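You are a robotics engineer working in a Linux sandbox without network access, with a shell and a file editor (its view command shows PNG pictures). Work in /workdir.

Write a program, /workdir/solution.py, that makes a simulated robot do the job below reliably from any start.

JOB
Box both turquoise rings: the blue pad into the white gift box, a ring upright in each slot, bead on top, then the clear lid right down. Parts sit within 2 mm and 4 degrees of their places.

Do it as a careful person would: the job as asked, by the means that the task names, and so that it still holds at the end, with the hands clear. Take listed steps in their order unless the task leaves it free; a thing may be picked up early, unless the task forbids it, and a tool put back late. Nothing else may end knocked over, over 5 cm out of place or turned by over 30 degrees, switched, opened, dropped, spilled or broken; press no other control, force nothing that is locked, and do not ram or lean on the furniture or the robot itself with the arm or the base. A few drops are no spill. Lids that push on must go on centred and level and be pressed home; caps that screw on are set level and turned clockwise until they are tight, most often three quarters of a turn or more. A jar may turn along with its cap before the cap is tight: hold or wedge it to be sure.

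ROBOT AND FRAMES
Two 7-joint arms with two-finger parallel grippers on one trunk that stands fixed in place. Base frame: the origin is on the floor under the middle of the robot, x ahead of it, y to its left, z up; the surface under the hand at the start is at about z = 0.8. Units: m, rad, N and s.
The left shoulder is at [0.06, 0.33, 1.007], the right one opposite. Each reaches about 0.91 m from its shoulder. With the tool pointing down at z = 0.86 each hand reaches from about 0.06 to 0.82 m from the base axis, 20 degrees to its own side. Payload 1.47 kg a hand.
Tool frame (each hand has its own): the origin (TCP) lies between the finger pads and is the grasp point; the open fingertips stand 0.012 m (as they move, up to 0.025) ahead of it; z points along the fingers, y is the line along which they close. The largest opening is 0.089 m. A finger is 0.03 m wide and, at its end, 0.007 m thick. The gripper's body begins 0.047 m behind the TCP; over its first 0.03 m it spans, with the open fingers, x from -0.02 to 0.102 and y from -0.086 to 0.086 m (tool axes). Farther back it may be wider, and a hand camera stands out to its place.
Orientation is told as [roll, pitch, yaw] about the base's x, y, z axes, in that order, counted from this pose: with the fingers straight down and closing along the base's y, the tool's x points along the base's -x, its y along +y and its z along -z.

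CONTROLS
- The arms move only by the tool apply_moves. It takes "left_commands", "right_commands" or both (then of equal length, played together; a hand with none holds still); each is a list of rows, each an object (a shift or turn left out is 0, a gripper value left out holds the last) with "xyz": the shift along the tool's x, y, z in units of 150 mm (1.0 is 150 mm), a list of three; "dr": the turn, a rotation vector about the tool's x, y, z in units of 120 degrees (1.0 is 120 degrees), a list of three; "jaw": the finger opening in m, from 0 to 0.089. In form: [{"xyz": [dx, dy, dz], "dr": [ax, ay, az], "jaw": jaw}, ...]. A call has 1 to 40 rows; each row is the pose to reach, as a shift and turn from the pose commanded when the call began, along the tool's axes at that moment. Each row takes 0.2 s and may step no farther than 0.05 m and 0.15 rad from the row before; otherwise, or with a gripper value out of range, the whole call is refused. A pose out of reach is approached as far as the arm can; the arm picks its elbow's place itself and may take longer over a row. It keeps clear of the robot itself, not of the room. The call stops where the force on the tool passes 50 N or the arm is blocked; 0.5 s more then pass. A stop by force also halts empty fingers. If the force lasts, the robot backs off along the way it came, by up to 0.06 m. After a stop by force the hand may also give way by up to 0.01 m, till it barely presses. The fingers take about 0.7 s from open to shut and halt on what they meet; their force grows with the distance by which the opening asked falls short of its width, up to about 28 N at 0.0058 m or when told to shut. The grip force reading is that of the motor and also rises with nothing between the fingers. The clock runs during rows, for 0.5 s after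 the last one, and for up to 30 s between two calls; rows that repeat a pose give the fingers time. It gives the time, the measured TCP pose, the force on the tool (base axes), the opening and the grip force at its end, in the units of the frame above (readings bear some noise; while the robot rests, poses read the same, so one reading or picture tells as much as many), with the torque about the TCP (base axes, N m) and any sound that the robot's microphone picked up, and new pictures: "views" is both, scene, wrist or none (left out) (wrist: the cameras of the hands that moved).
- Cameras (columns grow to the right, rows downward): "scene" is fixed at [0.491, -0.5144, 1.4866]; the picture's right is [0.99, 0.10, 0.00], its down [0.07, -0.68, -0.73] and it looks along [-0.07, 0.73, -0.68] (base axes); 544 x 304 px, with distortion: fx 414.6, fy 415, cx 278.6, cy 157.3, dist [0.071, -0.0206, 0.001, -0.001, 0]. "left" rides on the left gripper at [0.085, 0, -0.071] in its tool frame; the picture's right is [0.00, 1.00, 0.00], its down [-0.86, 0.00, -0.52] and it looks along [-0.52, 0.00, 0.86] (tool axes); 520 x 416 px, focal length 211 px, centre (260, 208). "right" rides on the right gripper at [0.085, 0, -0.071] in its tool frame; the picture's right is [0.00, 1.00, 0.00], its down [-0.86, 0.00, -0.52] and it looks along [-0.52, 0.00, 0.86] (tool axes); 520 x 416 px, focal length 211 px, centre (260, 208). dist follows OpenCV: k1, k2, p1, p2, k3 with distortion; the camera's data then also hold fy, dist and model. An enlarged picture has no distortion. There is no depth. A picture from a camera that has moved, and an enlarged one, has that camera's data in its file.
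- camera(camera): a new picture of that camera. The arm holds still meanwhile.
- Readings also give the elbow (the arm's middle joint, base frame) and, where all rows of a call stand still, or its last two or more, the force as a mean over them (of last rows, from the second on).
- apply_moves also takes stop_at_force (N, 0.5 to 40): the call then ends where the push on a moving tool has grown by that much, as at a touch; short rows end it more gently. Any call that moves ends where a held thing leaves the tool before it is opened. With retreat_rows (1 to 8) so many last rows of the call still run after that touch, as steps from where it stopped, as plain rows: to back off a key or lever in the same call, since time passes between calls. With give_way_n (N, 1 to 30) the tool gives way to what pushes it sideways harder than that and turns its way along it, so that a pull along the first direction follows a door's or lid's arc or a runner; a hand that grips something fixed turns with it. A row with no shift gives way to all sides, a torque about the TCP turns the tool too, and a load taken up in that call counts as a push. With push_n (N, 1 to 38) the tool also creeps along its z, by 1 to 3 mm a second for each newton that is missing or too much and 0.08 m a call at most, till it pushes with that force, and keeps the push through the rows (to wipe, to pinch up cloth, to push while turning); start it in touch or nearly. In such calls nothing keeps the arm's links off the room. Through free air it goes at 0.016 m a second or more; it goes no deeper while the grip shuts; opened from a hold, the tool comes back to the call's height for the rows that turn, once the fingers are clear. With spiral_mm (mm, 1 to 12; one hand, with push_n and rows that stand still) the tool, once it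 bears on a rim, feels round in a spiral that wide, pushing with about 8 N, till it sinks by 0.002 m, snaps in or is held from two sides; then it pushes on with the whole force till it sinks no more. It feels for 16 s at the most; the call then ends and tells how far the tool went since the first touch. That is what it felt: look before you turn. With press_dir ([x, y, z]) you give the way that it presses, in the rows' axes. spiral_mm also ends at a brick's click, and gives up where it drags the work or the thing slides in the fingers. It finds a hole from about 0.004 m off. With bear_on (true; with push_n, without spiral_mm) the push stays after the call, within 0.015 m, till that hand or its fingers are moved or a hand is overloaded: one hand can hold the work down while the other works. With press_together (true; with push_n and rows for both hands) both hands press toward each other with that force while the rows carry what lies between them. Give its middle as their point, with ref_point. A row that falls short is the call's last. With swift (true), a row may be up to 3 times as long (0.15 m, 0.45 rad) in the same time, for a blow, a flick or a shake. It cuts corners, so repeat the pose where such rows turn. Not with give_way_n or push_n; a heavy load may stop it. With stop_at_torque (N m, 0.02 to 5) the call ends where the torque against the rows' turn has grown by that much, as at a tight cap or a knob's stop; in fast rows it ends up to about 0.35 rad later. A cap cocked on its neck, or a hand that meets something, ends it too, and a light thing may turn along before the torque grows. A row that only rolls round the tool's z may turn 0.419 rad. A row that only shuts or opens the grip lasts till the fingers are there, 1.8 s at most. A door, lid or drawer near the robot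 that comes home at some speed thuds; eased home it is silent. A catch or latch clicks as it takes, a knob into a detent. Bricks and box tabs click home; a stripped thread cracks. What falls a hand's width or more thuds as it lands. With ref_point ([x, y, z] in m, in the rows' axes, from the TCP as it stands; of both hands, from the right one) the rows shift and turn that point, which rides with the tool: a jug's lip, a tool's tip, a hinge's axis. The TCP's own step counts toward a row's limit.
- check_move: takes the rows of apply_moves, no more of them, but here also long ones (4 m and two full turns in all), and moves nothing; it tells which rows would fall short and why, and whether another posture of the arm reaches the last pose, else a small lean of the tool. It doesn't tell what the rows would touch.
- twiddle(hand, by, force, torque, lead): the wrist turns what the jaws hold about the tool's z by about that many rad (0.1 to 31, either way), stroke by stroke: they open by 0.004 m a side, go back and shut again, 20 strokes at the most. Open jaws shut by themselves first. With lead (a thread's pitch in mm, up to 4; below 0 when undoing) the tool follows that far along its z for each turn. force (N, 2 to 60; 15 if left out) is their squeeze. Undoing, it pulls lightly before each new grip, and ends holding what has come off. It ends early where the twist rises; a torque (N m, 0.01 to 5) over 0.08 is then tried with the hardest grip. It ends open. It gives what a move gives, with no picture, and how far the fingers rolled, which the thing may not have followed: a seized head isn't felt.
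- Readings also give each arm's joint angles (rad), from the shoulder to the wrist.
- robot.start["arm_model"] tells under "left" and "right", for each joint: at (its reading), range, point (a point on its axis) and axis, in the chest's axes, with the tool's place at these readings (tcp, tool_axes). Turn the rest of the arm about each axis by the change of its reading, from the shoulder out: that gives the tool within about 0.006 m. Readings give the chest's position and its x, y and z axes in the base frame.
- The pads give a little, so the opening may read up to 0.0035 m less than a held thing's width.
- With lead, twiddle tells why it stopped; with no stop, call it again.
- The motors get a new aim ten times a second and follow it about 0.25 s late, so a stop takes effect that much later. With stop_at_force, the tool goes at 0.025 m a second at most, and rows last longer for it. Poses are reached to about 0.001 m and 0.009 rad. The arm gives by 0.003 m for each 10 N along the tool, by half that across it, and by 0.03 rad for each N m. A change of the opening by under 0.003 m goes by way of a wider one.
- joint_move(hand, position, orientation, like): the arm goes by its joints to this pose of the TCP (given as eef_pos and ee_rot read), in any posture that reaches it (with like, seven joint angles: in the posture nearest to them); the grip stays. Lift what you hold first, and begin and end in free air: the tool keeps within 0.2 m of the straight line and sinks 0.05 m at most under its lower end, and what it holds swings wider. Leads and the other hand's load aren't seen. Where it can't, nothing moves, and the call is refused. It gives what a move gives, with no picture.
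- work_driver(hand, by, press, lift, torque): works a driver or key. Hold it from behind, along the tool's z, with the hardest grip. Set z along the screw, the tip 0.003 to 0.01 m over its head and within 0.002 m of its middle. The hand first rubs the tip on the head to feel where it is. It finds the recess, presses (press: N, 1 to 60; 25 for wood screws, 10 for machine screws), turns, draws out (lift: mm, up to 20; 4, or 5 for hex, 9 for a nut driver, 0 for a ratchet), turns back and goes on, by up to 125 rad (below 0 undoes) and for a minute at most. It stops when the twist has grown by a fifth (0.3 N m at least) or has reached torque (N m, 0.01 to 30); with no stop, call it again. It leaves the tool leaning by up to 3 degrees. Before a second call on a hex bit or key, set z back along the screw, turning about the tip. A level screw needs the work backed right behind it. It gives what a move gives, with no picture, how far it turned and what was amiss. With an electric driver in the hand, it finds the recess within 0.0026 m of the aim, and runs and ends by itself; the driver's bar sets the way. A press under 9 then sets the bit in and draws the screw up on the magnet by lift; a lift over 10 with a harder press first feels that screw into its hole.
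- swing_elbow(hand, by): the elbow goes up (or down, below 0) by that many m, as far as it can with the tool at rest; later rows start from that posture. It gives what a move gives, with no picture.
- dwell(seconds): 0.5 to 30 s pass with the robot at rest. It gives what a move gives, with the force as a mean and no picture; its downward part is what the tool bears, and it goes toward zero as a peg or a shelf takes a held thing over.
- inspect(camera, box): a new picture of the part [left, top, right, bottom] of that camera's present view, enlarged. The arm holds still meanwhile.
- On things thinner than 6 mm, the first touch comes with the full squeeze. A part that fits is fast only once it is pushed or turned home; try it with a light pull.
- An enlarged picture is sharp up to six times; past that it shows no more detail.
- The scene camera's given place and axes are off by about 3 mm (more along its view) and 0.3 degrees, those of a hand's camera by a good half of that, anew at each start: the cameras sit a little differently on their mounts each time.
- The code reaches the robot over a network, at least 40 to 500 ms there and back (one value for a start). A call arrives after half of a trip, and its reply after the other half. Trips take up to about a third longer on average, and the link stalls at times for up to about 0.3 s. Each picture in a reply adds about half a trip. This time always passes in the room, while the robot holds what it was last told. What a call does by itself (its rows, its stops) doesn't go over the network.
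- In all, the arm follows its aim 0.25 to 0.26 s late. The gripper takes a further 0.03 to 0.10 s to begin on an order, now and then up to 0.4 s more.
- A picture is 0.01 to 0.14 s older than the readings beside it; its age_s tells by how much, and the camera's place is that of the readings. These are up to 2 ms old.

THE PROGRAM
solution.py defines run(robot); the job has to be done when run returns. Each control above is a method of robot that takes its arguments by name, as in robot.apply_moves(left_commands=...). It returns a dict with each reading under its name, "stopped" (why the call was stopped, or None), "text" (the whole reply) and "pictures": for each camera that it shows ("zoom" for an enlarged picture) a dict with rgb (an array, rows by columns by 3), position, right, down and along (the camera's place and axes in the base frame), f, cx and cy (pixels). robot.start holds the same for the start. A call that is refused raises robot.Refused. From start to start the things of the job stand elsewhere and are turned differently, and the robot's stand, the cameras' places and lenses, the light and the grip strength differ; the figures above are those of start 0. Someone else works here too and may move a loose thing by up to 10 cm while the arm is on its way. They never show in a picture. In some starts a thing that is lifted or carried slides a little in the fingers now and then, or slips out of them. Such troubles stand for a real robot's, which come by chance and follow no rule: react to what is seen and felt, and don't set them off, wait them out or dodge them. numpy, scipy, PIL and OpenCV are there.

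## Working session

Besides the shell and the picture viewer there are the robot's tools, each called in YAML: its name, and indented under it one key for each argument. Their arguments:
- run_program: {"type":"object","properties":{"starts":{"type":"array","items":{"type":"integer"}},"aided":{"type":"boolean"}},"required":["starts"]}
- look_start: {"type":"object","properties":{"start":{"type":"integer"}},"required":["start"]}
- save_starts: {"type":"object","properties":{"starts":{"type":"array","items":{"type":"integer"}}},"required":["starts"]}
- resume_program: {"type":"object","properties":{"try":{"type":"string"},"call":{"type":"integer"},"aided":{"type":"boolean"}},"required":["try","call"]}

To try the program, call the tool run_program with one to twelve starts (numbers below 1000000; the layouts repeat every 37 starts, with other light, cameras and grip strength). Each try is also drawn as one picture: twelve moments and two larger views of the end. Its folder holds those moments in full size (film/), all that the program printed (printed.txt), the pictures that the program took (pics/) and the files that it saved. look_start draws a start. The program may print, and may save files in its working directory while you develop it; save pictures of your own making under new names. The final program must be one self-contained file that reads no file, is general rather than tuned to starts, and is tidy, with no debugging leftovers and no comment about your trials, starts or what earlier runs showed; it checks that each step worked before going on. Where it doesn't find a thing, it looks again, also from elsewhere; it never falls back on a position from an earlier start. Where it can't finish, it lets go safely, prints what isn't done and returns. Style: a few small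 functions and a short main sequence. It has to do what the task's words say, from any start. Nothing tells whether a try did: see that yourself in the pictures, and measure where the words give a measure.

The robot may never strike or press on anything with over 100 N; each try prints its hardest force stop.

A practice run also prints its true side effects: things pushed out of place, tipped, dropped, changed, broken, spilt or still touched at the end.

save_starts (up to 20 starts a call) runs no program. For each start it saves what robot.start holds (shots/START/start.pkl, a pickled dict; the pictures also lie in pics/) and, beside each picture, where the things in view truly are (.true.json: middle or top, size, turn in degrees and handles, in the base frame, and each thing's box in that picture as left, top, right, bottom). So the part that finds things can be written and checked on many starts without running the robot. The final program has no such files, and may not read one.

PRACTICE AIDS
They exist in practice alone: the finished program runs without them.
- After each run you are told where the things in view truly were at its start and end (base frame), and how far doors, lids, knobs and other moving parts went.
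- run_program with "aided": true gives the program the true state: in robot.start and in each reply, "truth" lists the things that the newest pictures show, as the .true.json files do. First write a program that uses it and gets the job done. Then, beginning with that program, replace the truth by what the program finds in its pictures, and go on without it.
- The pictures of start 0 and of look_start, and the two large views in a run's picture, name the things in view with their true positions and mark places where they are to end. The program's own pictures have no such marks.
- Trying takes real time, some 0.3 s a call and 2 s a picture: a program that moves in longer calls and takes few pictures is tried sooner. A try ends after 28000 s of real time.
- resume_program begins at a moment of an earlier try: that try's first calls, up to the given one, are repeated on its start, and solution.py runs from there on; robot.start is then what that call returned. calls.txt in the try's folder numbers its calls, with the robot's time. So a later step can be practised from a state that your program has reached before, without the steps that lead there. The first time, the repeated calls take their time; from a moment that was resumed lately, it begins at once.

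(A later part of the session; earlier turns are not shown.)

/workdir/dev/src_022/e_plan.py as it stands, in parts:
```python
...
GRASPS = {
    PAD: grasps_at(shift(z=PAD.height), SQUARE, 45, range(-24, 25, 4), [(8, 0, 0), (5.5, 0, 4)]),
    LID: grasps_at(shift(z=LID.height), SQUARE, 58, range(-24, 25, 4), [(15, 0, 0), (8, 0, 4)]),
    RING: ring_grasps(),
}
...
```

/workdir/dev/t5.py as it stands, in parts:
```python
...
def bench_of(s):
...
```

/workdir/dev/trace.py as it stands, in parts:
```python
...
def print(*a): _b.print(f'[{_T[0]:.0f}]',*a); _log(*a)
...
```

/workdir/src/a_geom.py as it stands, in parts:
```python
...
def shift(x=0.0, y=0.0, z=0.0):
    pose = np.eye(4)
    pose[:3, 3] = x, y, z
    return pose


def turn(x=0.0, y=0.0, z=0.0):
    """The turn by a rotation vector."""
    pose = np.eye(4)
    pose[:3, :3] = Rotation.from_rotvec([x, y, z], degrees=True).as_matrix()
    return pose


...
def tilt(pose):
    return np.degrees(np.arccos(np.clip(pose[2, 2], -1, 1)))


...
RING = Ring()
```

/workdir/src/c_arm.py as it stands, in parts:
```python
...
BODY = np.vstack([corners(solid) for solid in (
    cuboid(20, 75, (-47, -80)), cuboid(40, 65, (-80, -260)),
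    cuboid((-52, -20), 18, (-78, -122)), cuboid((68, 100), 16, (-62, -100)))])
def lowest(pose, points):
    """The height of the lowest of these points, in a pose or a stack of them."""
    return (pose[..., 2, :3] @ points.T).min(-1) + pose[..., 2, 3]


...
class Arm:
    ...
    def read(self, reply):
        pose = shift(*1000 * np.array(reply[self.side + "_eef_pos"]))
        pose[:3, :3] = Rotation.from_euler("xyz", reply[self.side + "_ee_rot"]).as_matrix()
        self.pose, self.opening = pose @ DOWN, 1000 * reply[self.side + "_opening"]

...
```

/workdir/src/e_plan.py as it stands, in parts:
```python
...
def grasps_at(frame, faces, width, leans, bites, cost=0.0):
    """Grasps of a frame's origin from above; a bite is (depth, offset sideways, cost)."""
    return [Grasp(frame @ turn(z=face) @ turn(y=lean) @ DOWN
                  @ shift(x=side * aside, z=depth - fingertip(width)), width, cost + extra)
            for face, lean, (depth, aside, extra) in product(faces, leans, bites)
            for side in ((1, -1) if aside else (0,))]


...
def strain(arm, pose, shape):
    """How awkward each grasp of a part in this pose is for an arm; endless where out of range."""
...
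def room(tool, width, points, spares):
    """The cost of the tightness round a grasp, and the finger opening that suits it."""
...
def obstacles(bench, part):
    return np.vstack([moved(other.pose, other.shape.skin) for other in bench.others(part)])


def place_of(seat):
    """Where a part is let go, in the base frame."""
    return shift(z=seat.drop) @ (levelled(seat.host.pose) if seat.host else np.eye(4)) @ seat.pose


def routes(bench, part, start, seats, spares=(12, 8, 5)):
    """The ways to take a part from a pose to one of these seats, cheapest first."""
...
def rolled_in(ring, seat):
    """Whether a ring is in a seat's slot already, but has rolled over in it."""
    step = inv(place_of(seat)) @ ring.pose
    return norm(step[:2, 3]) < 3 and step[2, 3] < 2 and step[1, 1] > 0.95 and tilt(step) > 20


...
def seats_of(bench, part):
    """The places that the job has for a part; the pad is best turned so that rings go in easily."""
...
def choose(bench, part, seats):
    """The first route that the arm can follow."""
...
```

```bash
cd /workdir && cat src/e_plan.py src/f_steps.py
```

```text
# ---------------------------------------------------------------- grasps and routes

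Grasp = namedtuple("Grasp", "hold width cost")    # hold: the tool's pose in the part's frame
Route = namedtuple("Route", "cost part arm grasp opening seat")
# A place for a part, in its host's frame: the part goes in by depth and is let go at drop above.
Seat = namedtuple("Seat", "host pose depth drop cost", defaults=(0.0, 0.0, 0.0))


def grasps_at(frame, faces, width, leans, bites, cost=0.0):
    """Grasps of a frame's origin from above; a bite is (depth, offset sideways, cost)."""
    return [Grasp(frame @ turn(z=face) @ turn(y=lean) @ DOWN
                  @ shift(x=side * aside, z=depth - fingertip(width)), width, cost + extra)
            for face, lean, (depth, aside, extra) in product(faces, leans, bites)
            for side in ((1, -1) if aside else (0,))]


def clearance(tool, opening, points):
    """The distance from the fingers to the nearest of these points; below 0 inside."""
    local = moved(inv(tool), points[norm(points - tool[:3, 3], axis=1) < 85])
    return min(np.maximum(low - local, local - high).max(1).min(initial=20)
               for low, high in finger_solids(opening))


def ring_grasps():
    """The bead by its sides, or by its ends where the band stays free; else the whole ring."""
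    bead = shift(*RING.bead)
    grasps = grasps_at(bead, (0, 180), 11, range(-50, 51, 5),
                       [(5, 0, 0), (3.5, 0, 3), (5, 9, 3), (3.5, 9, 6)])
    ends = grasps_at(bead, (90, 270), 15, range(-110, 111, 5), [
        (4.5, 0, 0), (3.5, 0, 3), (4.5, 8, 1), (4, 11, 3), (3.4, 12, 5), (3, 12.5, 9)], 18)
    for skew in (-10, 0, 10):
        ends += grasps_at(bead @ turn(y=skew), (90, 270), 15, range(-40, 41, 10),
                          [(3, 0, 0), (2, 0, 15)], 30 + abs(skew))
    for skew in (-15, 15):
        grasps += grasps_at(bead @ turn(x=skew), (0, 180), 11, range(-30, 31, 5),
                            [(3, 0, 0), (2.2, 0, 6)], 35)
    band = np.vstack([RING.band(60)[0] * [1.06, 0, 1.06] + [0, y, 0] for y in (-1.5, 1.5)])
    grasps += [grasp for grasp in ends if clearance(grasp.hold, 15.4, band) > 0]
    leans = [side * lean for side in (1, -1) for lean in (81, 91, 130, 135, 140, 145, 180)]
    grasps += grasps_at(np.eye(4), (90, 270), 19.6, leans,
                        [(5, 0, 0), (3, 0, 2), (3, 5, 3), (3, 10, 4)], 12)
    for slant, skew in product((81, -81), (-15, 0, 15)):
        grasps += grasps_at(shift(z=2.8) @ turn(x=slant) @ turn(z=skew), (0, 180), 25.5, [0],
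                            [(3.4, 0, 0), (3.4, 10, 2)], 20 + abs(skew))
    return grasps


def block_grasps(shape, width, bites):
    """A block's sides from above, and from all round to turn it over."""
    top, middle = shift(z=shape.height), shift(*shape.middle)
    return (grasps_at(top, SQUARE, width, range(-48, 49, 4), bites)
            + grasps_at(middle, SQUARE, width, range(-180, 180, 5), [(-1, 0, 20), (-7, 0, 25)]))


SQUARE = (0, 90, 180, 270)
GRASPS = {
    PAD: block_grasps(PAD, 45, [(8, 0, 0), (5.5, 0, 4), (5.5, 12, 15), (3.5, 12, 25)]),
    LID: block_grasps(LID, 58, [(15, 0, 0), (8, 0, 4)]),
    RING: ring_grasps(),
}
HOLDS = {shape: np.array([grasp.hold for grasp in grasps]) for shape, grasps in GRASPS.items()}


def strain(arm, pose, shape):
    """How awkward each grasp of a part in this pose is for an arm; endless where out of range."""
    tools = pose @ HOLDS[shape]
    twist, lean = arm.twist(tools), np.degrees(np.arccos(np.clip(-tools[:, 2, 2], -1, 1)))
    stretch = np.maximum(arm.stretch(tools), arm.stretch(shift(z=45) @ tools))
    cost = 0.2 * lean + 0.3 * np.maximum(0, stretch - STRETCH + 30) + 0.015 * abs(twist - 100)
    fine = (stretch < STRETCH) & (5 < twist) & (twist < 290) & (lowest(tools, BODY) > CLEAR - 10)
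    return np.where(fine, cost, np.inf)


def room(tool, width, points, spares):
    """The cost of the tightness round a grasp, and the finger opening that suits it."""
    shut, options = clearance(tool, width, points), [(np.inf, None)]
    if lowest(tool, finger_corners(width)) > TABLE + 0.1 and shut > 0.3:
        for spare in spares:
            free = clearance(tool, width + spare, points)
            least = min(shut, free if spare > 4 else free + 2)    # barely open, it may brush a part
            if least > 0.3:
                cost = 3 * max(0, 3 - free) + 2 * max(0, 8 - spare) + 30 * max(0, 0.8 - least)
                options.append((cost, width + spare))
    return min(options)


def obstacles(bench, part):
    return np.vstack([moved(other.pose, other.shape.skin) for other in bench.others(part)])


def place_of(seat):
    """Where a part is let go, in the base frame."""
    return shift(z=seat.drop) @ (levelled(seat.host.pose) if seat.host else np.eye(4)) @ seat.pose


def routes(bench, part, start, seats, spares=(12, 8, 5)):
    """The ways to take a part from a pose to one of these seats, cheapest first."""
    points, grasps, queue = obstacles(bench, part), GRASPS[part.shape], []
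    pick = cache(lambda k: room(start @ grasps[k].hold, grasps[k].width, points, spares))
    for a, arm in enumerate(bench.arms):
        first = strain(arm, start, part.shape)
        for s, seat in enumerate(seats):
            costs = first + strain(arm, place_of(seat), part.shape) + seat.cost
            queue += [(costs[k] + grasps[k].cost, False, a, s, k) for k in np.flatnonzero(costs < np.inf)]
    heapify(queue)
    while queue:
        cost, whole, a, s, k = heappop(queue)    # whole: the cost includes the fingers' room
        tight, opening = pick(k)
        if whole:
            yield Route(cost, part, bench.arms[a], grasps[k], opening, seats[s])
        elif opening:
            tight += room(place_of(seats[s]) @ grasps[k].hold, grasps[k].width, points, (8, 3.5))[0]
            if tight < np.inf:
                heappush(queue, (cost + tight, True, a, s, k))


def rolled_in(ring, seat):
    """Whether a ring is in a seat's slot already, but has rolled over in it."""
    step = inv(place_of(seat)) @ ring.pose
    return norm(step[:2, 3]) < 3 and step[2, 3] < 2 and step[1, 1] > 0.95 and tilt(step) > 20


def slots(bench, ring, host, offset):
    """The seats in the slots of the pad or the holder that no other ring takes."""
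    other = bench.rings[ring is bench.rings[0]]
    height = host.shape.height - SLOT_DEPTH + 9.9
    seats = [Seat(host, shift(y=y, z=height) @ turn(z=yaw), SLOT_DEPTH, drop, 3 * drop)
             for y, yaw, drop in product((offset, -offset), (0, 180), (0, 2.5, 5.5))]
    return [seat._replace(cost=seat.cost - 30 * rolled_in(ring, seat)) for seat in seats
            if other.pose is None or norm(other.middle - place_of(seat)[:3, 3]) > 14]


def holder_slots(bench, part):
    """The seats in the holder that a ring can be moved to."""
    if part.shape is not RING or bench.holder.pose is None:
        return []
    return [seat._replace(cost=seat.cost + 20) for seat in slots(bench, part, bench.holder, HOLDER_SLOT)
            if norm(part.middle - place_of(seat)[:3, 3]) > 14 or rolled_in(part, seat)]


def seats_of(bench, part):
    """The places that the job has for a part; the pad is best turned so that rings go in easily."""
    box = bench.box
    if part.shape is RING:
        return slots(bench, part, bench.pad, PAD_SLOT)
    if part is bench.lid:
        return [Seat(box, shift(z=BOX_SHOULDER) @ turn(z=yaw), BOX_RIM - BOX_SHOULDER)
                for yaw in SQUARE]
    seats, extras = [], [grasp.cost for grasp in GRASPS[RING]]
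    for yaw in SQUARE:
        ring = box.pose @ shift(z=22) @ turn(z=yaw)
        later = min(100, *((strain(arm, ring, RING) + extras).min() for arm in bench.arms))
        seats.append(Seat(box, shift(z=BOX_FLOOR) @ turn(z=yaw), BOX_RIM - BOX_FLOOR, 7, 2 * later))
    return seats


def free_spot(bench, part):
    """A place on bare table amid the parts."""
    points = obstacles(bench, None)
    x, y, _ = np.median([other.middle for other in bench.others(part)], axis=0)
    spots = np.array(list(product(np.arange(-60, 91, 15) + min(x, 580), np.arange(-120, 121, 15) + y)))
    rooms = np.array([norm(points[:, :2] - spot, axis=1).min() for spot in spots])
    fares = np.minimum(rooms, part.shape.radius + 35) - 0.1 * norm(spots - (540, 0), axis=1)
    return shift(*spots[fares.argmax()], TABLE)


def onward(bench, part, pose, goals):
    """The cost of the best way on from a pose to one of these seats."""
    return next((route.cost for route in routes(bench, part, pose, goals)), 200)


def ring_rests(bench, ring, goals):
    """Seats for a ring on bare table, best those with an easy way on to a goal."""
    spot, seats, lying = free_spot(bench, ring), [], tilt(ring.pose) > 55
    rests = [shift(z=3.5) @ turn(x=slant) for slant in (81, -81)] if lying else [shift(z=9.8)]
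    for yaw, rest in product(range(0, 360, 30), rests):
        pose = spot @ turn(z=yaw) @ rest
        seats.append(Seat(None, pose, cost=onward(bench, ring, pose, goals)))
        if lying:    # from the edge of its bead a ring lies down by itself
            edge = shift(z=5.2) @ pose @ turn(x=24 * np.sign(pose[2, 1]))
            seats.append(Seat(None, edge, drop=2, cost=seats[-1].cost + 20))
    pose = shift(*-ring.pose[:3, 3]) @ ring.pose    # a last resort: put down as it is
    pose = shift(z=-lowest(pose, RING.skin)) @ pose
    return seats + [Seat(None, spot @ turn(z=yaw) @ pose, drop=1, cost=300) for yaw in SQUARE]


def block_rests(bench, block, goals):
    """Seats for a block on bare table: upright, or other rests as steps to that. Let go at a
    slant it settles by itself."""
    spot, seats = free_spot(bench, block), []
    for slants in (0, 24, 36), (90, 100), (180,):
        goals = list(goals) + seats[::3]
        for yaw in range(0, 360, 30):
            poses = [turn(z=yaw) @ turn(x=slant) @ turn(z=face) @ shift(*-block.shape.middle)
                     for face, slant in product(SQUARE, slants)]
            poses = [spot @ shift(z=-lowest(pose, block.shape.corners)) @ pose for pose in poses]
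            later = onward(bench, block, poses[0], goals) + slants[0]
            seats += [Seat(None, pose, cost=later + abs(tilt(pose) - slants[0])) for pose in poses]
    return seats


def ways(bench, part, seats):
    """Routes to these seats; then to places where the part can be taken anew; then routes that
    take a boxed ring out of its way; last of all tight ones."""
    holder = holder_slots(bench, part)
    yield from routes(bench, part, part.pose, seats)
    yield from routes(bench, part, part.pose, holder)
    table = (ring_rests if part.shape is RING else block_rests)(bench, part, seats + holder)
    yield from routes(bench, part, part.pose, table)
    for ring in bench.rings:
        if part.shape is RING and ring.placed and ring.near(part, 45):
            yield from routes(bench, ring, ring.pose, holder_slots(bench, ring), (12, 8, 5, 3.5))
    yield from routes(bench, part, part.pose, seats + holder + table, (3.5,))


def choose(bench, part, seats):
    """The first route that the arm can follow."""
    refused = []
    for route in ways(bench, part, seats):
        ends = [pose @ route.grasp.hold for pose in (route.part.pose, place_of(route.seat))]
        if any(arm is route.arm and (np.array(list(map(gap, ends, poses))) < (30, 4)).all()
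               for arm, poses in refused):
            continue
        if bench.use(route.arm).reaches([shift(z=z) @ end for end in ends for z in (45, 0, 45)]):
            return route
        refused.append((route.arm, ends))
    raise Trouble(f"no way to take hold of the {part.name}")


# ---------------------------------------------------------------- taking and placing

# Where to aim, in the part's x and y, on one try after another when it meets the rim.
RING_TRIES = [(0, y) for y in (0, 1.2, -1.2, 0.5, -0.5, 2.3, -2.3, 1.5, -1.5)]
BLOCK_TRIES = [(0, 0)] * 3 + list(product((0.6, -0.6), repeat=2))


def check_place(bench, arm, part):
    """A last look from above the grasp: someone may have moved the part."""
    view, before = arm.look(part.middle, part.shape.radius + 8), part.pose
    if part.shape is RING:
        fit = refine(RING, part.pose, [view], (0.6, 0.6, 0.6, 0.3, 0.3, 0.3), bench.covers(part))
    else:
        fit = fit_block(part.shape, part.pose, [view], bench.covers(part))
    distance, angle = gap(before, fit.pose)
    if fit.quality < GOOD or distance > 5 or angle > 6:
        raise Trouble(f"the {part.name} is not where it was")
    part.pose = fit.pose


def centred(part, tool):
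    """A part's pose in the tool frame after the fingers have shut; a standing ring tips."""
    held = inv(tool) @ part.pose
    if part.shape is RING and tilt(part.pose) < 20:
        bead, foot = moved(held, [RING.bead, (0, 0, -9.8)])
        swing = np.degrees(np.cross(bead - foot, (0, -bead[1], 0))) / norm(bead - foot) ** 2
        return shift(*foot) @ turn(*swing) @ shift(*-foot) @ held
    return shift(y=-moved(held, part.shape.middle)[1]) @ held


def take(bench, route):
    part, arm, grasp = route.part, route.arm, route.grasp
    arm.travel(part.pose @ grasp.hold, WIDE)
    check_place(bench, arm, part)
    goal, part.sure, part.placed = part.pose @ grasp.hold, False, False
    arm.move(arm.above(goal), route.opening)
    if arm.feel(shift(z=4) @ goal, step=2.5) > 2 or arm.feel(goal, 2.5) > 2:
        raise Trouble(f"the fingers did not get round the {part.name}")
    arm.settle(goal, 0.4 if part.shape is RING else 0.8)
    arm.grip(grasp.width - 5)
    if not arm.holds(grasp.width):
        raise Trouble(f"the fingers did not close on the {part.name}")
    arm.load = Load(part, centred(part, arm.pose), grasp.width, part.pose)


def oddness(slide):
    """How unlikely a movement of the load between the fingers is, as a loss of quality."""
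    return abs(slide[:3, 3]) @ (0.02, 0.05, 0.005) + abs(turn_of(slide)) @ (0.005, 0.015, 0.005)


def check_load(arm):
    """Measure how the part sits in the fingers now: it may have slid down or swung."""
    part, held, width, _ = arm.load
    part.pose = arm.pose @ held
    view = arm.look(part.middle, part.shape.radius + 8)
    fit = refine(part.shape, part.pose, [view], (0.5,) * 6)
    if fit.quality < 0.8:
        spread = (1, 1, 1, *4 - 3 * abs(held[1, :3]))    # a swing is hard to see: expect little
        starts = [shift(z=-drop) @ arm.pose @ turn(x=x, z=z) @ held
                  for drop, x, z in product(range(0, 13, 2), (-6, 0, 6), (-6, 0, 6))]
        pinch = shift(z=fingertip(width) - 4)
        starts += [arm.pose @ pinch @ turn(y=y) @ inv(pinch) @ held for y in range(-24, 25, 6)]
        fits = [fit] + [refine(part.shape, start, [view], spread) for start in starts]
        fit = max(fits, key=lambda fit: fit.quality - oddness(inv(arm.pose) @ fit.pose @ inv(held)))
    if fit.quality < 0.4 or not arm.holds(width):
        raise Trouble(f"the {part.name} has slipped")
    part.pose, arm.load = fit.pose, arm.load._replace(held=inv(arm.pose) @ fit.pose)


def check_host(bench, arm, host):
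    """Measure the part that takes the load; follow it, with what is in it, if it was moved."""
    before = host.pose
    if not bench.refit(host, [arm.look(host.middle, host.shape.radius + 8)]):
        riders = [(part, inv(before) @ part.pose) for part in bench.others(arm.load.part)
                  if part.near(host, 28)]
        for part, _ in riders:
            part.pose, part.sure = None, False
        found = bench.seek_block(host, arm, arm.look())
        if found is None:
            raise Trouble(f"the {host.name} is not where it was")
        for part, offset in riders:
            part.pose = host.shape.turned_like(found, before) @ offset
    return gap(before, host.pose)[0] < 4 and gap(before, host.pose)[1] < 5


def insert(arm, seat, aside=(0, 0)):
    """Lower the load into its seat, or a little aside of it; tells whether it went in."""
    goal, way_in = place_of(seat) @ shift(*aside) @ inv(arm.load.held), seat.depth - seat.drop
    rim = shift(z=way_in + 2) @ goal
    arm.move(arm.above(goal))
    if arm.feel(rim, step=2.5) > 2:
        return False
    arm.settle(rim, 0.35)
    return any(arm.feel(shift(z=-2) @ goal, force) - 2 < max(2, 0.4 * way_in) for force in (3, 6))


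def roll_upright(arm, seat):
    """Turn a ring about its own middle, so that the band stays in the slot."""
    start = arm.pose @ arm.load.held
    step = inv(start) @ shift(z=1) @ place_of(seat)
    poses = [start @ shift(*share * step[:3, 3]) @ turn(*share * turn_of(step)) @ inv(arm.load.held)
             for share in np.linspace(0.05, 1, 20)]
    if not arm.play(poses + poses[-1:], stop_at_force=8):
        arm.settle(poses[-1], 0.4)


def release(bench, arm):
    (part, held, width, _), arm.load = arm.load, None
    part.pose = arm.pose @ held
    for ring in bench.rings:
        ring.sure = ring.sure and not ring.near(part, 60)
    arm.grip(room(arm.pose, width, obstacles(bench, part), (8, 3.5))[1] or width + 3.5)
    arm.move(arm.above(arm.aim), step=6)


def transfer(bench, part, seats):
    """Take a part to one of these seats, or a step toward that."""
    route = choose(bench, part, seats)
    part, arm, seat = route.part, route.arm, route.seat
    take(bench, route)
    if part.shape is RING and seat.host and rolled_in(part, seat):
        roll_upright(arm, seat)
        return release(bench, arm)
    for aside in RING_TRIES if part.shape is RING else BLOCK_TRIES:
        arm.travel(place_of(seat) @ inv(arm.load.held))
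        check_load(arm)
        if (seat.host is None or check_host(bench, arm, seat.host)) and insert(arm, seat, aside):
            if seat.host is bench.box and part is bench.lid:
                arm.feel(shift(z=-5) @ arm.aim, 8)
            return release(bench, arm)
    raise Trouble(f"the {part.name} would not go into its place")


def recover(bench):
    """Put back what is still held, free the hands, and trust no pose any more."""
    for arm in bench.arms:
        if arm.load and arm.holds(arm.load.width):
            seat = Seat(None, arm.load.origin, SLOT_DEPTH)
            try:
                arm.travel(seat.pose @ inv(arm.load.held))
                insert(arm, seat)
            finally:
                release(bench, arm)
        elif arm.load:
            part, arm.load = arm.load.part, None
            part.pose = None
            part.fell = None if part.shape is RING else np.r_[arm.pose[:2, 3], TABLE]
        if arm.above(arm.aim)[2, 3] > arm.aim[2, 3] + 2:
            arm.grip(arm.opening + 4)
            arm.move(arm.above(arm.aim), step=6)
    for part in bench.parts:
        part.sure = False
    bench.rings.reverse()    # one may be in the way of the other


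# ---------------------------------------------------------------- the job

def seated(bench, part):
    """Whether a part was last seen in one of its seats; a ring is judged mainly by its bead."""
    point, offsets, angles = np.zeros(3), (6, 6, 2), 3.5
    if part.shape is RING:
        point, offsets, angles = RING.bead, 1.5, (15, 10, 3.8)
    for seat in seats_of(bench, part):
        step = inv(levelled(seat.host.pose) @ seat.pose) @ part.pose
        if all(abs(moved(step, point) - point) < offsets) and all(abs(turn_of(step)) < angles):
            return True
    return False


def check(bench, part):
    """Whether a part is in its place; it gets a close look unless that is beyond doubt."""
    if not (part.sure and part.placed):
        bench.find(part)
        if not part.near(bench.box, 25):
            bench.find(bench.box)
        part.placed = seated(bench, part)
        part.fell = None if part.placed else part.fell
    return part.placed


def advance(bench):
    """Do the next step of the job; tells whether all is done instead."""
    lid = bench.lid
    if any(part.pose is None for part in bench.parts if part is not bench.holder):
        bench.survey()
    if lid.fell is not None:
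        bench.find(lid)
    contents = [bench.pad] + sorted(bench.rings, key=lambda ring: not ring.near(bench.box, 55))
    if lid.near(bench.box, 50):
        if check(bench, lid) and all(part.placed for part in contents):
            return True
        if lid.near(bench.box, 50):
            transfer(bench, lid, [])
            return False
    for part in contents + [lid]:
        if not check(bench, part):
            transfer(bench, part, seats_of(bench, part))
            return False
    return True


def finish(bench):
    """Leave the hands empty and clear of the bench."""
    recover(bench)
    for arm in bench.arms:
        arm.travel(arm.rest, WIDE)


def run(robot):
    bench, troubles, troubled = Bench(robot), Counter(), False
    for _ in range(24):
        try:
            if troubled:
                recover(bench)
            troubled = False
            if advance(bench):
                break
        except (Trouble, robot.Refused) as trouble:
            print("Trouble:", trouble)
            troubles[str(trouble)] += 1
            troubled = True
            if troubles[str(trouble)] > 3:
                break
    try:
        finish(bench)
    except (Trouble, robot.Refused) as trouble:
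        print("The hands may not be clear:", trouble)
    undone = [part.name for part in (bench.pad, *bench.rings, bench.lid) if not part.placed]
    print("Not in place: " + ", ".join(undone) if undone else "Both rings are boxed.")
```

```bash
cd /workdir && cp -r src dev/src_025 && cat dev/t26.py && cat dev/t5.py && cat dev/t25.py && cat dev/sab.py && sed -n 110,140p src/b_vision.py | head -0; sed -n 365,400p <(cat src/a_geom.py src/b_vision.py)
```

```text
exec(open('/workdir/dev/t5.py').read().split("if __name__")[0])
rng=np.random.default_rng(1)
for kind in('rolled','lying'):
  res=Counter()
  for n in range(37):
    b=bench_of(n)
    if any(p.pose is None for p in b.parts): continue
    seat=min(seats_of(b,b.pad),key=lambda s:s.cost); b.pad.pose=b.box.pose@seat.pose
    A,B=b.rings; sg=rng.choice([-1,1]); B.pose=b.pad.pose@shift(y=-10.45*sg,z=18.3); B.placed=True
    if kind=='rolled': A.pose=b.pad.pose@shift(y=10.45*sg,z=18.3)@turn(y=rng.choice([-53,53]))
    else:
        while 1:
            A.pose=b.pad.pose@shift(*rng.uniform(-16,16,2),19.4+3.5)@turn(z=rng.uniform(0,360))@turn(x=81)
            if min(norm(moved(A.pose,RING.skin)-o,axis=1).min() for o in moved(B.pose,RING.skin))>2 and norm((A.pose-B.pose)[:2,3])>12: break
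    s=''; t=time.time()
    for _ in range(6):
        todo=[r for r in sorted(b.rings,key=lambda r:not r.near(b.box,55)) if not r.placed]
        if not todo: break
        try: r=choose(b,todo[0],seats_of(b,todo[0]))
        except Trouble: s+=' FAIL'; break
        p=r.part; e=[q@r.grasp.hold for q in(p.pose,place_of(r.seat))]
        s+=f' {"AB"[p is B]}>{"roll" if r.seat.host and rolled_in(p,r.seat) else r.seat.host.name[:3] if r.seat.host else "tab"}'+'!'*(r.opening-r.grasp.width<4)
        p.pose=shift(z=-r.seat.drop)@place_of(r.seat); p.placed=seated(b,p)
        if 100<tilt(p.pose)<110: p.pose=shift(z=-5.2)@p.pose@turn(x=-24*np.sign(p.pose[2,1]))
    res[s]+=1
  for k,v in res.most_common(): print(kind,v,k)
import json,pickle,time,sys
exec(''.join(open(f'/workdir/src/{n}.py').read() for n in('a_geom','b_vision','c_arm','d_bench','e_plan','f_steps')))
np.set_printoptions(precision=1,suppress=True,linewidth=170)
Arm.reaches=lambda s,p:True
Bench.use=lambda s,a:a
class R: pass
def bench_of(s):
    r=R(); r.start=pickle.load(open(f'shots/{s}/start.pkl','rb')); b=Bench(r); th={}
    for c in ['scene','left','right']:
        for t in json.load(open(f'shots/{s}/pics/000_{c}.true.json'))['things']: th[(t['name'],tuple(t['centre']))]=t
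    k=0
    for t in th.values():
        x,y,z=np.array(t['centre'])*1000
        p={'gift box':b.box,'slotted pad':b.pad,'clear lid':b.lid,'ring holder':b.holder}.get(t['name'])
        if p: p.pose=shift(x,y,800.3)@turn(z=t['yaw'])
        elif t['name']=='turquoise ring':
            b.rings[k].pose=shift(x,y,z)@turn(z=t['yaw'])@turn(x=t.get('tilt',0))@shift(z=-3); k+=1
            if t.get('tilt',0)>70: b.rings[k-1].pose[2,3]=803.5
    return b
def sim(b):
    out=[]
    for part in [b.pad,*b.rings,b.lid]:
        for _ in range(4):
            if seated(b,part): break
            try: r=choose(b,part,seats_of(b,part))
            except Trouble as e: out.append('FAIL '+part.name); break
            e=[p@r.grasp.hold for p in(part.pose,place_of(r.seat))]
            out.append(f"{part.name[:3]}>{r.seat.host.name[:3] if r.seat.host else 'tab'}:{r.arm.side[0]}w{r.grasp.width:.0f}c{r.cost-r.seat.cost:.0f}l{180-tilt(e[0]):.0f}/{180-tilt(e[1]):.0f}")
            part.pose=shift(z=-r.seat.drop)@place_of(r.seat)
            if 100<tilt(part.pose)<110: part.pose=shift(z=-5.2)@part.pose@turn(x=-24*np.sign(part.pose[2,1]))
    return ' '.join(out)
if __name__=='__main__':
  for s in range(37):
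    b=bench_of(s)
    if any(p.pose is None for p in b.parts): print(s,'missing'); continue
    t=time.time(); print(s,sim(b),f'{time.time()-t:.0f}s',flush=True)
exec(open('/workdir/dev/t19.py').read().split("\nif __name__")[0])
d='runs/024_start3'; Z,ms=zooms(d)
Z=[z for z in Z if 1058<z[0]<1071]; print([z[0] for z in Z]); V=[view_of(z,ms) for z in Z]
pad=shift(564.98,-107.43,803.98)@turn(z=76.7); cov=[(pad,PAD.solids),(pad@shift(z=-3.8),BOX.solids)]
r=fit_ring(V,np.array([575,-110,826.]),[np.array([555,-105,835.])],cov); print(desc(r.pose),r.quality)
f=refine(RING,pad@shift(y=-10.45,z=18.3),V,(1,1,1,.05,.05,3),cov); print(desc(f.pose),f.quality)


# ---- practice: let parts fall on purpose, to exercise the recovery
_todo=dict(SAB); _rng=[None]; _cl2=check_load; _seat=[None]
_wrap(G,'choose',lambda r,dt,*a:_seat.__setitem__(0,r.seat))
def check_load(arm):
    part=arm.load.part; kind=NAMES[part.shape]
    if _rng[0] is None: _rng[0]=np.random.default_rng(int(abs(arm.robot.start['left_eef_pos'][0])*1e6)+SEED)
    if _todo.get(kind,0)>0 and _seat[0].host is not None and _seat[0].host.name in('box','pad'):
        _todo[kind]-=1; r=_rng[0]; d=r.uniform(*dict(ring=(3,40),pad=(3,50),lid=(3,60))[kind]); a=r.uniform(0,6.28)
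        g=shift(d*np.cos(a),d*np.sin(a),0)@arm.aim
        if arm.stretch(g)>STRETCH-10: g=shift(-d*np.cos(a),-d*np.sin(a),0)@arm.aim
        arm.move(g@turn(z=r.uniform(-12,12)))
        p=arm.pose@arm.load.held; arm.play([arm.aim]*4,arm.opening+12); arm.play([arm.aim]*3,arm.load.width-12)
        t=arm.robot.camera(camera='scene').get('truth',[])
        _log('STOP sabotage',kind,round(d),p[:3,3],[(x['name'][:9],x['centre'],x.get('yaw'),x.get('tilt')) for x in t if kind in x['name'] and 'holder' not in x['name'] and norm(np.array(x['centre'][:2])*1000-p[:2,3])<110])
        raise Trouble(f'sabotage {kind} {_todo[kind]}')
    _cl2(arm)

_sv=Bench.survey; _t0=[0]
def _survey(b,first=0):
    _t0[0]+=first>0
    if _t0[0]>2 or _T[0]>3000: raise RuntimeError('long search')
    _sv(b,first)
Bench.survey=_survey

def best(fits):
    return max(fits, key=lambda fit: fit.quality, default=Fit(None, 0.0))


def edge_errors(shape, pose, view, covers, reach):
    """Per outline point: mm to the nearest edge, its weight, glare, and slopes by the pose."""
    scale, rows = view.scale(pose[:3, 3]), []
    for cue, local, directions in shape.outline(moved(inv(pose), view.eye), view):
        seen = view.shows(moved(pose, local), view.covers + covers, shape.clear)
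        if not seen.any():
            continue
        local, points = local[seen], moved(pose, local[seen])
        pixels = view.project(points)
        normals = view.normals(points, directions[seen] @ pose[:3, :3].T)
        offsets, strengths = view.edges(cue, pixels, normals, max(2.0, reach * scale))
        by_shift = np.stack([((view.project(points + 0.01 * axis) - pixels) * normals).sum(1)
                             for axis in pose[:3, :3].T], 1) / (0.01 * scale)
        by_turn = np.radians(np.cross(local, by_shift))
        weights = np.clip(strengths / 3 - 0.3, 0, 1)
        glare = (sample(view.rgb, pixels[None])[0].min(1) > 248) & (weights <= 0.2)
        rows.append(np.c_[offsets / scale, weights, glare, by_shift, by_turn])
    return np.vstack(rows or [np.zeros((0, 9))])


def refine(shape, guess, views, spread, covers=(), reaches=(1.5, 1.0, 0.7, 0.5, 0.5)):
    """The pose near a guess that lays the outline on the pictures' edges.

    spread tells how far the guess may be off along and about its own x, y and z.
    """
    pose, trust = guess, np.diag(0.3 / np.square(spread))
    for reach in np.repeat(reaches, 2):
        rows = np.vstack([edge_errors(shape, pose, view, list(covers), reach) for view in views])
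        if len(rows) < 15:
            return Fit(guess, 0.0)
        (errors, weights, glare), slopes = rows[:, :3].T, rows[:, 3:]
```

```bash
cd /workdir && nproc && free -g && ls runs | tail -30 && cat dev/sum.sh && cat dev/trace.py && cat dev/dbg.py
```

```text
2
               total        used        free      shared  buff/cache   available
Mem:               3           0           3           0           0           3
Swap:              0           0           0
016_start2
016_start4
016_start5
016_start6
016_start7
016_start8
017_start7
018_start7
019_start7
020_start7
021_start42
021_start44
021_start53
021_start55
021_start57
021_start61
021_start62
021_start68
022_start10
022_start15
022_start19
022_start3
023_start12
023_start14
023_start15
023_start3
024_start12
024_start14
024_start15
024_start3
#!/bin/sh
# short story of runs
for d in "$@"; do echo "== $d"; grep -e Trouble -e STOP -e ROUTE -e 'NOT SEATED' -e boxed -e "Not in" -e ' stop$' -e unreach $d/trace.txt | sed -e "s/ F \[.*//; s/'//g; s/ [0-9.]*s$//" | cut -c1-140; done


# ---- development tracing
import time as _time
_T=[0.0]
import builtins as _b
def _log(*a):
    with open('trace.txt','a') as f: _b.print(f'[{_T[0]:.0f}]',*a,file=f)
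def print(*a): _b.print(f'[{_T[0]:.0f}]',*a); _log(*a)
def _wrap(owner,name,after):
    f=owner[name] if isinstance(owner,dict) else getattr(owner,name)
    def g(*a,**k):
        t=_time.process_time(); r=f(*a,**k); after(r,_time.process_time()-t,*a,**k); return r
    if isinstance(owner,dict): owner[name]=g
    else: setattr(owner,name,g)
G=globals(); NAMES={PAD:'pad',BOX:'box',LID:'lid',HOLDER:'holder',RING:'ring'}
def _ang(arm,q): return "(tw%d ln%d st%d)"%(arm.twist(q),180-tilt(q),arm.stretch(q))
_last=[None]; _LOG=[]
_truth={}
def _read(r,dt,arm,reply):
    _T[0]=reply.get('t',_T[0]); arm.force=np.array(reply[arm.side+'_force']); arm.joints=np.array(reply[arm.side+'_joint angles']); arm.reply=reply
_wrap(Arm,'read',_read)
_wrap(View,'__init__',lambda r,dt,v,pic,*a:setattr(v,'raw',pic['rgb']))
_wrap(Arm,'look',lambda r,dt,*a,**k:_last.__setitem__(0,r))
_wrap(Arm,'calibrate',lambda r,dt,arm:_log('cal',arm.side,arm.calibrated,arm.mount[:3,3]))
def _play(r,dt,arm,poses,jaw=None,**o):
    if r=='short': _log('  STOP short',[l for l in arm.reply['text'].split('\n') if 'out of reach' in l],arm.joints)
    elif r and 'stop_at_force' not in o: _log('  STOP',arm.reply['stopped'][:90],arm.opening,desc(arm.pose@DOWN))
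    if abs(arm.joints[0])>2.2: _log('  STOP? joints',arm.side,arm.joints)
_wrap(Arm,'play',_play)
_wrap(Arm,'feel',lambda r,dt,arm,goal,*a,**k:_log('   feel',(arm.pose-goal)[:3,3],'F',arm.force,'stop' if arm.aim is arm.pose else ''))
_wrap(Arm,'settle',lambda r,dt,arm,goal,*a,**k:_log('   settle',(arm.pose-goal)[:3,3],round(gap(arm.pose,goal)[1],2)))
_wrap(Arm,'reaches',lambda r,dt,arm,p:r or _log('  unreachable',arm.side,[_ang(arm,q) for q in p[1::3]]))
def _fb(r,dt,shape,guess,views,covers,*a):
    _log('  fit',NAMES[shape],desc(r.pose),'q',round(r.quality,2),len(views),'c%.2f'%np.mean([stands_out(shape,r.pose,v,covers) for v in views]),f'{dt:.1f}s ov{_n[0]+1}'); show(NAMES[shape],views[-1],shape,r.pose,covers)
_wrap(G,'fit_block',_fb)
def _fr(r,dt,views,near,taken,covers):
    _log('  fit ring',r.pose is not None and desc(r.pose),r.pose is not None and moved(r.pose,RING.bead),'q',round(r.quality,2),f'{dt:.1f}s')
    for v in views: show('ring',v,RING,r.pose if r.pose is not None else shift(*near),covers)
_wrap(G,'fit_ring',_fr)
def _ch(r,dt,bench,part,seats):
    part=r.part
    ends=[p@r.grasp.hold for p in(part.pose,place_of(r.seat))]
    _log('ROUTE',part.name,r.arm.side,'to',r.seat.host and r.seat.host.name,'cost',round(r.cost,1),'w',r.grasp.width,'gc',r.grasp.cost,'open',r.opening,[_ang(r.arm,q) for q in ends],f'{dt:.1f}s')
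_wrap(G,'choose',_ch)
def _cp(r,dt,bench,arm,part):
    if part.shape is RING: show('hover',_last[0],RING,part.pose)
_wrap(G,'check_place',_cp)
_wrap(G,'take',lambda r,dt,bench,route:_log(' took',route.part.name,route.arm.opening))
_wrap(G,'roll_upright',lambda r,dt,arm,seat:_log('ROUTE rolled',rel(inv(place_of(seat))@arm.pose@arm.load.held)))
_cl=check_load
def check_load(arm):
    part,held=arm.load[:2]
    try: _cl(arm)
    finally:
        q=refine(part.shape,part.pose,[_last[0]],(.01,)*6).quality
        if q<.8 or gap(held,arm.load[1])[0]>1.5: v=_last[0]; pickle.dump((NAMES[part.shape],dict(rgb=v.raw,f=v.focal,cx=v.centre[0]+.5,cy=v.centre[1]+.5),v.camera,v.tool,v.opening,held),open(f'held{_T[0]:.0f}.pkl','wb'))
        _log('  in hand',rel(inv(held)@arm.load[1]),'q',round(q,2),'open',arm.opening); show('held',_last[0],part.shape,part.pose)
def _se(r,dt,bench,part):
    p=RING.bead if part.shape is RING else np.zeros(3)
    st=min([inv(levelled(s.host.pose)@s.pose)@part.pose for s in seats_of(bench,part)],key=lambda s:norm(s[:3,3])+norm(turn_of(s)))
    if norm(st[:3,3])<25: _log('SEATED' if r else 'NOT SEATED',part.name,moved(st,p)-p,turn_of(st))
_wrap(G,'seated',_se)
_run=run
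def run(robot):
    import traceback
    for side in('left','right'):
        if side not in robot.start.get('pictures',{}): robot.start.setdefault('pictures',{})[side]=robot.camera(camera=side)['pictures'][side]
    try: _run(robot)
    except Exception: traceback.print_exc(file=__import__('sys').stdout)


# ---- development helpers
import pickle
np.set_printoptions(precision=2,suppress=True,linewidth=170)
def desc(T): return f'{T[:3,3]} yaw {heading(T):.1f} tilt {tilt(T):.1f}'
def rel(T): return f'{T[:3,3]} {turn_of(T)}'
def overlay(view,shape,pose,covers=(),im=None,col=(0,0,255)):
    if im is None: im=np.ascontiguousarray(np.clip(view.rgb,0,255).astype(np.uint8)[:,:,::-1])
    for cue,loc,d in shape.outline(moved(inv(pose),view.eye),view):
        if not len(loc): continue
        P=moved(pose,loc); P=P[view.shows(P,view.covers+list(covers))]
        for p in view.project(P): cv2.circle(im,tuple(np.round(p*16).astype(int)),16,col,-1,cv2.LINE_AA,4)
    return im
_n=[0]
def show(tag,view,shape,pose,covers=()):
    _n[0]+=1; cv2.imwrite(f'ov{_n[0]:03d}_{tag}.jpg',overlay(view,shape,pose,covers))
def truth_of(r,name):
    return [shift(t['centre'][0]*1000,t['centre'][1]*1000,800)@turn(z=t['yaw']) for t in r['truth'] if t['name']==name]
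```

```bash
cd /workdir && cat > dev/t27.py <<'EOF'
exec(open('/workdir/dev/t5.py').read().split("if __name__")[0])
rng=np.random.default_rng(1)
for n in range(37):
    b=bench_of(n)
    if any(p.pose is None for p in b.parts): continue
    seat=min(seats_of(b,b.pad),key=lambda s:s.cost); b.pad.pose=b.box.pose@seat.pose
    A,B=b.rings; sg=rng.choice([-1,1]); B.pose=b.pad.pose@shift(y=-10.45*sg,z=18.3); B.placed=True
    A.pose=b.pad.pose@shift(y=10.45*sg,z=18.3)@turn(y=rng.choice([-53,53]))
    info=[]
    for arm in b.arms:
        st=strain(arm,A.pose,RING); ok=np.flatnonzero(st<np.inf)
        for withB in(1,0):
            Bp=B.pose
            if not withB: B.pose=None
            pts=obstacles(b,A); B.pose=Bp
            free=[k for k in ok if room(A.pose@GRASPS[RING][k].hold,GRASPS[RING][k].width,pts,(12,8,5,3.5))[1]]
            info.append((len(ok),len(free)))
    r=next(routes(b,A,A.pose,seats_of(b,A)),None)
    bead=A.pose[:3,2]
    print(n,b.box.pose[:2,3],'bead dir',round(np.degrees(np.arctan2(bead[1],bead[0]))),info,r and (round(r.cost),r.grasp.width,r.opening))
EOF
python3 dev/t27.py
```

```text
0 [605.  83.] bead dir -113 [(100, 18), (100, 18), (152, 35), (152, 35)] (24, 11, 16)
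1 [617. 170.] bead dir 43 [(0, 0), (0, 0), (112, 34), (112, 34)] (28, 11, 16)
2 [609. -31.] bead dir -29 [(54, 24), (54, 24), (4, 4), (4, 4)] (28, 11, 16)
3 [ 567. -106.] bead dir -104 [(100, 18), (100, 18), (6, 2), (6, 2)] (28, 11, 16)
4 [ 586. -130.] bead dir 87 [(68, 17), (68, 17), (100, 18), (100, 18)] (24, 11, 16)
5 [667.  33.] bead dir -1 [(0, 0), (0, 0), (0, 0), (0, 0)] None
6 [695.  63.] bead dir -24 [(0, 0), (0, 0), (0, 0), (0, 0)] None
7 [612.  43.] bead dir -102 [(100, 18), (100, 18), (96, 32), (96, 32)] (24, 11, 16)
8 [590. -28.] bead dir 126 [(156, 35), (156, 35), (100, 18), (100, 18)] (24, 11, 16)
9 [ 584. -171.] bead dir 112 [(156, 35), (156, 35), (94, 12), (94, 12)] (24, 11, 16)
10 [ 648. -158.] bead dir -95 [(140, 27), (140, 27), (0, 0), (0, 0)] (27, 11, 16)
11 [677. -67.] bead dir -6 [(0, 0), (0, 0), (0, 0), (0, 0)] None
12 [ 647. -109.] bead dir -84 [(150, 35), (150, 35), (0, 0), (0, 0)] (27, 11, 16)
13 [711. -82.] bead dir -120 [(100, 18), (100, 18), (0, 0), (0, 0)] None
14 [668. -74.] bead dir 61 [(6, 6), (6, 6), (20, 0), (20, 0)] (33, 11, 16)
15 [542.  32.] bead dir 92 [(40, 15), (40, 15), (100, 18), (100, 18)] (25, 11, 16)
16 [678. -55.] bead dir -150 [(102, 18), (102, 18), (108, 13), (108, 13)] (68, 11, 16)
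17 [679.  48.] bead dir 126 [(20, 0), (20, 0), (100, 18), (100, 18)] None
18 [708.  42.] bead dir 10 [(0, 0), (0, 0), (0, 0), (0, 0)] None
19 [ 660. -107.] bead dir -46 [(76, 28), (76, 28), (0, 0), (0, 0)] (28, 11, 16)
20 [657.  23.] bead dir 158 [(144, 27), (144, 27), (106, 18), (106, 18)] (60, 11, 16)
21 [664.   7.] bead dir 61 [(0, 0), (0, 0), (88, 30), (88, 30)] (51, 11, 16)
22 [676.  61.] bead dir 117 [(16, 0), (16, 0), (100, 18), (100, 18)] None
23 [578. -12.] bead dir -95 [(100, 18), (100, 18), (38, 15), (38, 15)] (25, 11, 16)
24 [675. -56.] bead dir -7 [(0, 0), (0, 0), (0, 0), (0, 0)] None
25 [612.  62.] bead dir 45 [(0, 0), (0, 0), (96, 32), (96, 32)] (28, 11, 16)
26 [655.  45.] bead dir 54 [(0, 0), (0, 0), (52, 22), (52, 22)] (35, 11, 16)
27 [687. -22.] bead dir 53 [(0, 0), (0, 0), (0, 0), (0, 0)] None
28 [611.  15.] bead dir -108 [(100, 18), (100, 18), (116, 35), (116, 35)] (24, 11, 16)
29 [641. -43.] bead dir 149 [(156, 35), (156, 35), (106, 18), (106, 18)] (57, 11, 16)
30 [691. -66.] bead dir -147 [(100, 18), (100, 18), (80, 7), (80, 7)] None
31 [708. -42.] bead dir -3 [(0, 0), (0, 0), (0, 0), (0, 0)] None
32 [675. -71.] bead dir 44 [(0, 0), (0, 0), (0, 0), (0, 0)] None
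33 [588. 121.] bead dir -62 [(130, 35), (130, 35), (42, 15), (42, 15)] (25, 11, 16)
34 [567. -25.] bead dir -76 [(150, 35), (150, 35), (24, 12), (24, 12)] (25, 11, 16)
35 [665. -79.] bead dir -83 [(130, 35), (130, 35), (0, 0), (0, 0)] (38, 11, 16)
36 [657.  86.] bead dir -105 [(84, 7), (84, 7), (96, 32), (96, 32)] (25, 11, 16)
```

```bash
cd /workdir && python3 - <<'EOF'
import re
p='src/e_plan.py'; s=open(p).read()
s=s.replace("""                       [(5, 0, 0), (3.5, 0, 3), (5, 9, 3), (3.5, 9, 6)])
""","""                       [(5, 0, 0), (3.5, 0, 3), (5, 9, 3), (3.5, 9, 6)])
    grasps += grasps_at(bead, (0, 180), 11, [*range(-90, -54, 5), *range(55, 91, 5)],
                        [(5, 0, 0), (3.5, 0, 3)], 30)
""")
open(p,'w').write(s)
EOF
python3 dev/t26.py; sed -n 1,40p dev/t19.py
```

```text
rolled 28  A>roll
rolled 4  A>rin A>pad
rolled 3  A>pad
rolled 2  B>rin! FAIL
lying 10  A>pad
lying 7  B>rin A>pad B>pad
lying 7  A>tab A>rin A>pad
lying 5  A>rin A>pad
lying 4  B>rin A>tab A>pad B>pad
lying 3  B>rin A>tab A>rin A>pad B>pad
lying 1  A>tab A>pad
# lid fits in recorded zoom views; args: run, times of the trace's lid fits
exec(open('/workdir/dev/ds.py').read().split("if __name__")[0])
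def mounts_of(d): return {l.split()[2]:nums(re.findall(r'\[([^\]]*)\]',l)[1]) for l in open(d+'/trace.txt') if ' cal ' in l}
def zooms(d):
    calls=[l for l in open(d+'/calls.txt') if 'inspect' in l]; zs=sorted(glob.glob(d+'/pics/*zoom.png')); ms=mounts_of(d)
    return [(float(l.split()[1]),f,l) for l,f in zip(calls,zs)],ms
def view_of(z,ms):
    j=json.load(open(z[1][:-3]+'json')); side=[s for s in ms if s in z[2]] or [s for s in ms if s in str(j)] or ['right']
    return View(*load_view(z[1],ms[side[0]]))
def grown(s,g): return [x+[[-g],[g]] for x in s]
def sheet(ims,cols=4,w=400):
    fs=[]
    for k,im in enumerate(ims): fs.append(f'view/p{k:02d}.jpg'); cv2.imwrite(fs[-1],im)
    os.system(f'python3 dev/mont.py view/a.png {cols} {w} '+' '.join(fs))
if __name__=='__main__':
    d='runs/023_start3'; Z,ms=zooms(d)
    print([(z[0]) for z in Z if 400<z[0]<700]); print(Z[5][2], open(Z[5][1][:-3]+'json').read()[:400])
    box=shift(568.4,-106.1,800.3)@turn(z=76.7); pad=box@shift(z=3.8)
    covers=[(box,grown(BOX.solids,2)),(pad,grown(PAD.solids,2))]+[(pad@shift(y=y,z=18.3),grown(RING.solids,2)) for y in(10.45,-10.45)]+[(shift(470.4,-67.4,800.3)@turn(z=90),grown(HOLDER.solids,2))]
    ims=[]
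    def at(t): return [view_of(z,ms) for z in Z if abs(z[0]-t)<2.1][0]
    import sys
    for z in Z:
        if 415<z[0]<530:
            v=view_of(z,ms)
            if not v.shows(box[None,:3,3])[0] or v.scale(box[:3,3])>7: continue
            t=time.time(); r=fit_block(LID,box@shift(z=11.8),[v],covers,35)
            print(z[0],moved(r.pose,LID.middle),desc(r.pose),round(r.quality,2),f'{time.time()-t:.1f}s'); ims.append(overlay(v,LID,r.pose))
    sheet(ims)
```

```bash
cd /workdir && cat > dev/t27.py <<'EOF'
exec(open('/workdir/dev/t5.py').read().split("if __name__")[0])
rng=np.random.default_rng(1)
for n in range(37):
    b=bench_of(n)
    if any(p.pose is None for p in b.parts): continue
    seat=min(seats_of(b,b.pad),key=lambda s:s.cost); b.pad.pose=b.box.pose@seat.pose
    A,B=b.rings; sg=rng.choice([-1,1]); B.pose=b.pad.pose@shift(y=-10.45*sg,z=18.3); B.placed=True
    A.pose=b.pad.pose@shift(y=10.45*sg,z=18.3)@turn(y=rng.choice([-53,53]))
    try: r=choose(b,A,seats_of(b,A))
    except Trouble: r=None
    if r and r.part is A and not r.seat.host is None and rolled_in(A,r.seat):
        e=[q@r.grasp.hold for q in(A.pose,place_of(r.seat))]
        print(n,'roll',r.grasp.cost,[round(180-tilt(x)) for x in e],[round(lowest(x,BODY)) for x in e]); continue
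    info=[]
    for arm in b.arms:
        st=strain(arm,A.pose,RING); ok=np.flatnonzero(st<np.inf)
        pts=obstacles(b,A)
        free=[k for k in ok if room(A.pose@GRASPS[RING][k].hold,GRASPS[RING][k].width,pts,(12,8,5,3.5))[1]]
        info.append((len(ok),len(free)))
    bead=A.pose[:3,2]
    print(n,b.box.pose[:2,3],'bead dir',round(np.degrees(np.arctan2(bead[1],bead[0]))),info,r and (r.part.name,round(r.cost),r.grasp.width,r.opening))
EOF
python3 dev/t27.py; cat runs/024_start3/calls.txt | awk '$2>1055 && $2<1072' | cut -c1-200; grep -n -A12 '^\[105[0-9]\]' runs/024_start3/trace.txt | cut -c1-200 | head -40
```

```text
0 roll 3.0 [3, 50] [895, 865]
1 roll 3.0 [3, 50] [895, 865]
2 roll 3.0 [3, 50] [895, 865]
3 roll 6.0 [38, 15] [877, 888]
4 roll 3.0 [3, 50] [895, 865]
5 roll 33 [7, 60] [896, 845]
6 roll 33 [7, 60] [896, 845]
7 roll 3.0 [3, 50] [895, 865]
8 roll 3.0 [3, 50] [895, 865]
9 roll 3.0 [3, 50] [895, 865]
10 roll 6.0 [38, 15] [877, 888]
11 roll 33 [7, 60] [896, 845]
12 roll 6.0 [38, 15] [877, 888]
13 [711. -82.] bead dir -120 [(100, 18), (0, 0)] ('first ring', 65, 11, 16)
14 roll 3.0 [3, 50] [895, 865]
15 roll 3.0 [3, 50] [895, 865]
16 [678. -55.] bead dir -150 [(104, 20), (108, 13)] ('first ring', 68, 11, 16)
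17 [679.  48.] bead dir 126 [(20, 0), (102, 20)] ('first ring', 65, 11, 16)
18 [708.  42.] bead dir 10 [(19, 0), (23, 0)] ('second ring', 42, 11, 14.5)
19 roll 3.0 [3, 50] [895, 865]
20 [657.  23.] bead dir 158 [(144, 27), (108, 20)] ('first ring', 60, 11, 16)
21 roll 6.0 [28, 25] [885, 867]
22 [676.  61.] bead dir 117 [(16, 0), (104, 21)] ('first ring', 70, 11, 16)
23 roll 3.0 [3, 50] [895, 865]
24 roll 33 [7, 60] [896, 845]
25 roll 3.0 [3, 50] [895, 865]
26 roll 3.0 [3, 50] [895, 865]
27 roll 33 [7, 60] [896, 845]
28 roll 3.0 [3, 50] [895, 865]
29 [641. -43.] bead dir 149 [(168, 41), (106, 18)] ('first ring', 57, 11, 16)
30 [691. -66.] bead dir -147 [(102, 20), (80, 7)] ('first ring', 65, 11, 16)
31 [708. -42.] bead dir -3 [(23, 0), (19, 0)] ('second ring', 42, 11, 14.5)
32 roll 30 [2, 55] [896, 854]
33 roll 3.0 [3, 50] [895, 865]
34 roll 3.0 [3, 50] [895, 865]
35 roll 6.0 [43, 10] [873, 898]
36 roll 3.0 [3, 50] [895, 865]
615 1056.1 s apply_moves
616 1057.6 s apply_moves
617 1059.2 s apply_moves
618 1060.3 s swing_elbow
619 1062.0 s apply_moves
620 1063.0 s swing_elbow
621 1063.2 s inspect
622 1064.3 s swing_elbow
623 1068.0 s apply_moves
624 1069.1 s swing_elbow
625 1069.3 s inspect
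184:[1052]    settle [-0.11  0.21  0.76] 0.25
185:[1056]    feel [0.29 0.31 2.46] F [0.2 0.5 0.1] stop
186-[1069]   fit pad [ 564.98 -107.43  803.98] yaw 76.7 tilt 0.6 q 0.82 2 c0.72 2.5s ov106
187-[1069]   fit ring [ 570.96 -110.18  823.22] yaw 83.1 tilt 18.4 [ 574.97 -109.64  835.36] q 0.84 1.7s
188-[1069] NOT SEATED second ring [0.14 0.21 0.28] [17.53  5.69  5.63]
189-[1069] ROUTE second ring right to pad cost 24.8 w 15 gc 19 open 23 ['(tw29 ln9 st544)', '(tw36 ln9 st461)'] 0.3s
190-[1088]    feel [ 0.35 -0.61  1.28] F [0.2 0.6 0.7] 
191-[1090]    feel [-0.65 -0.11  0.48] F [ 0.  -0.5  0.3] 
192-[1092]    settle [-0.35  0.19  0.28] 0.15
193-[1094]  took second ring 15.0
194-[1100]   in hand [0.22 0.02 0.02] [ 0.   -1.41  0.76] q 0.42 open 15.0
195-[1100]   fit pad [ 564.49 -107.51  804.49] yaw 76.8 tilt 0.2 q 0.79 1 c0.72 1.7s ov111
196-[1110]    feel [-0.09  0.29 -0.45] F [-0.7  0.5  0.1] 
197-[1112]    settle [ 0.01  0.29 -0.25] 0.21
```

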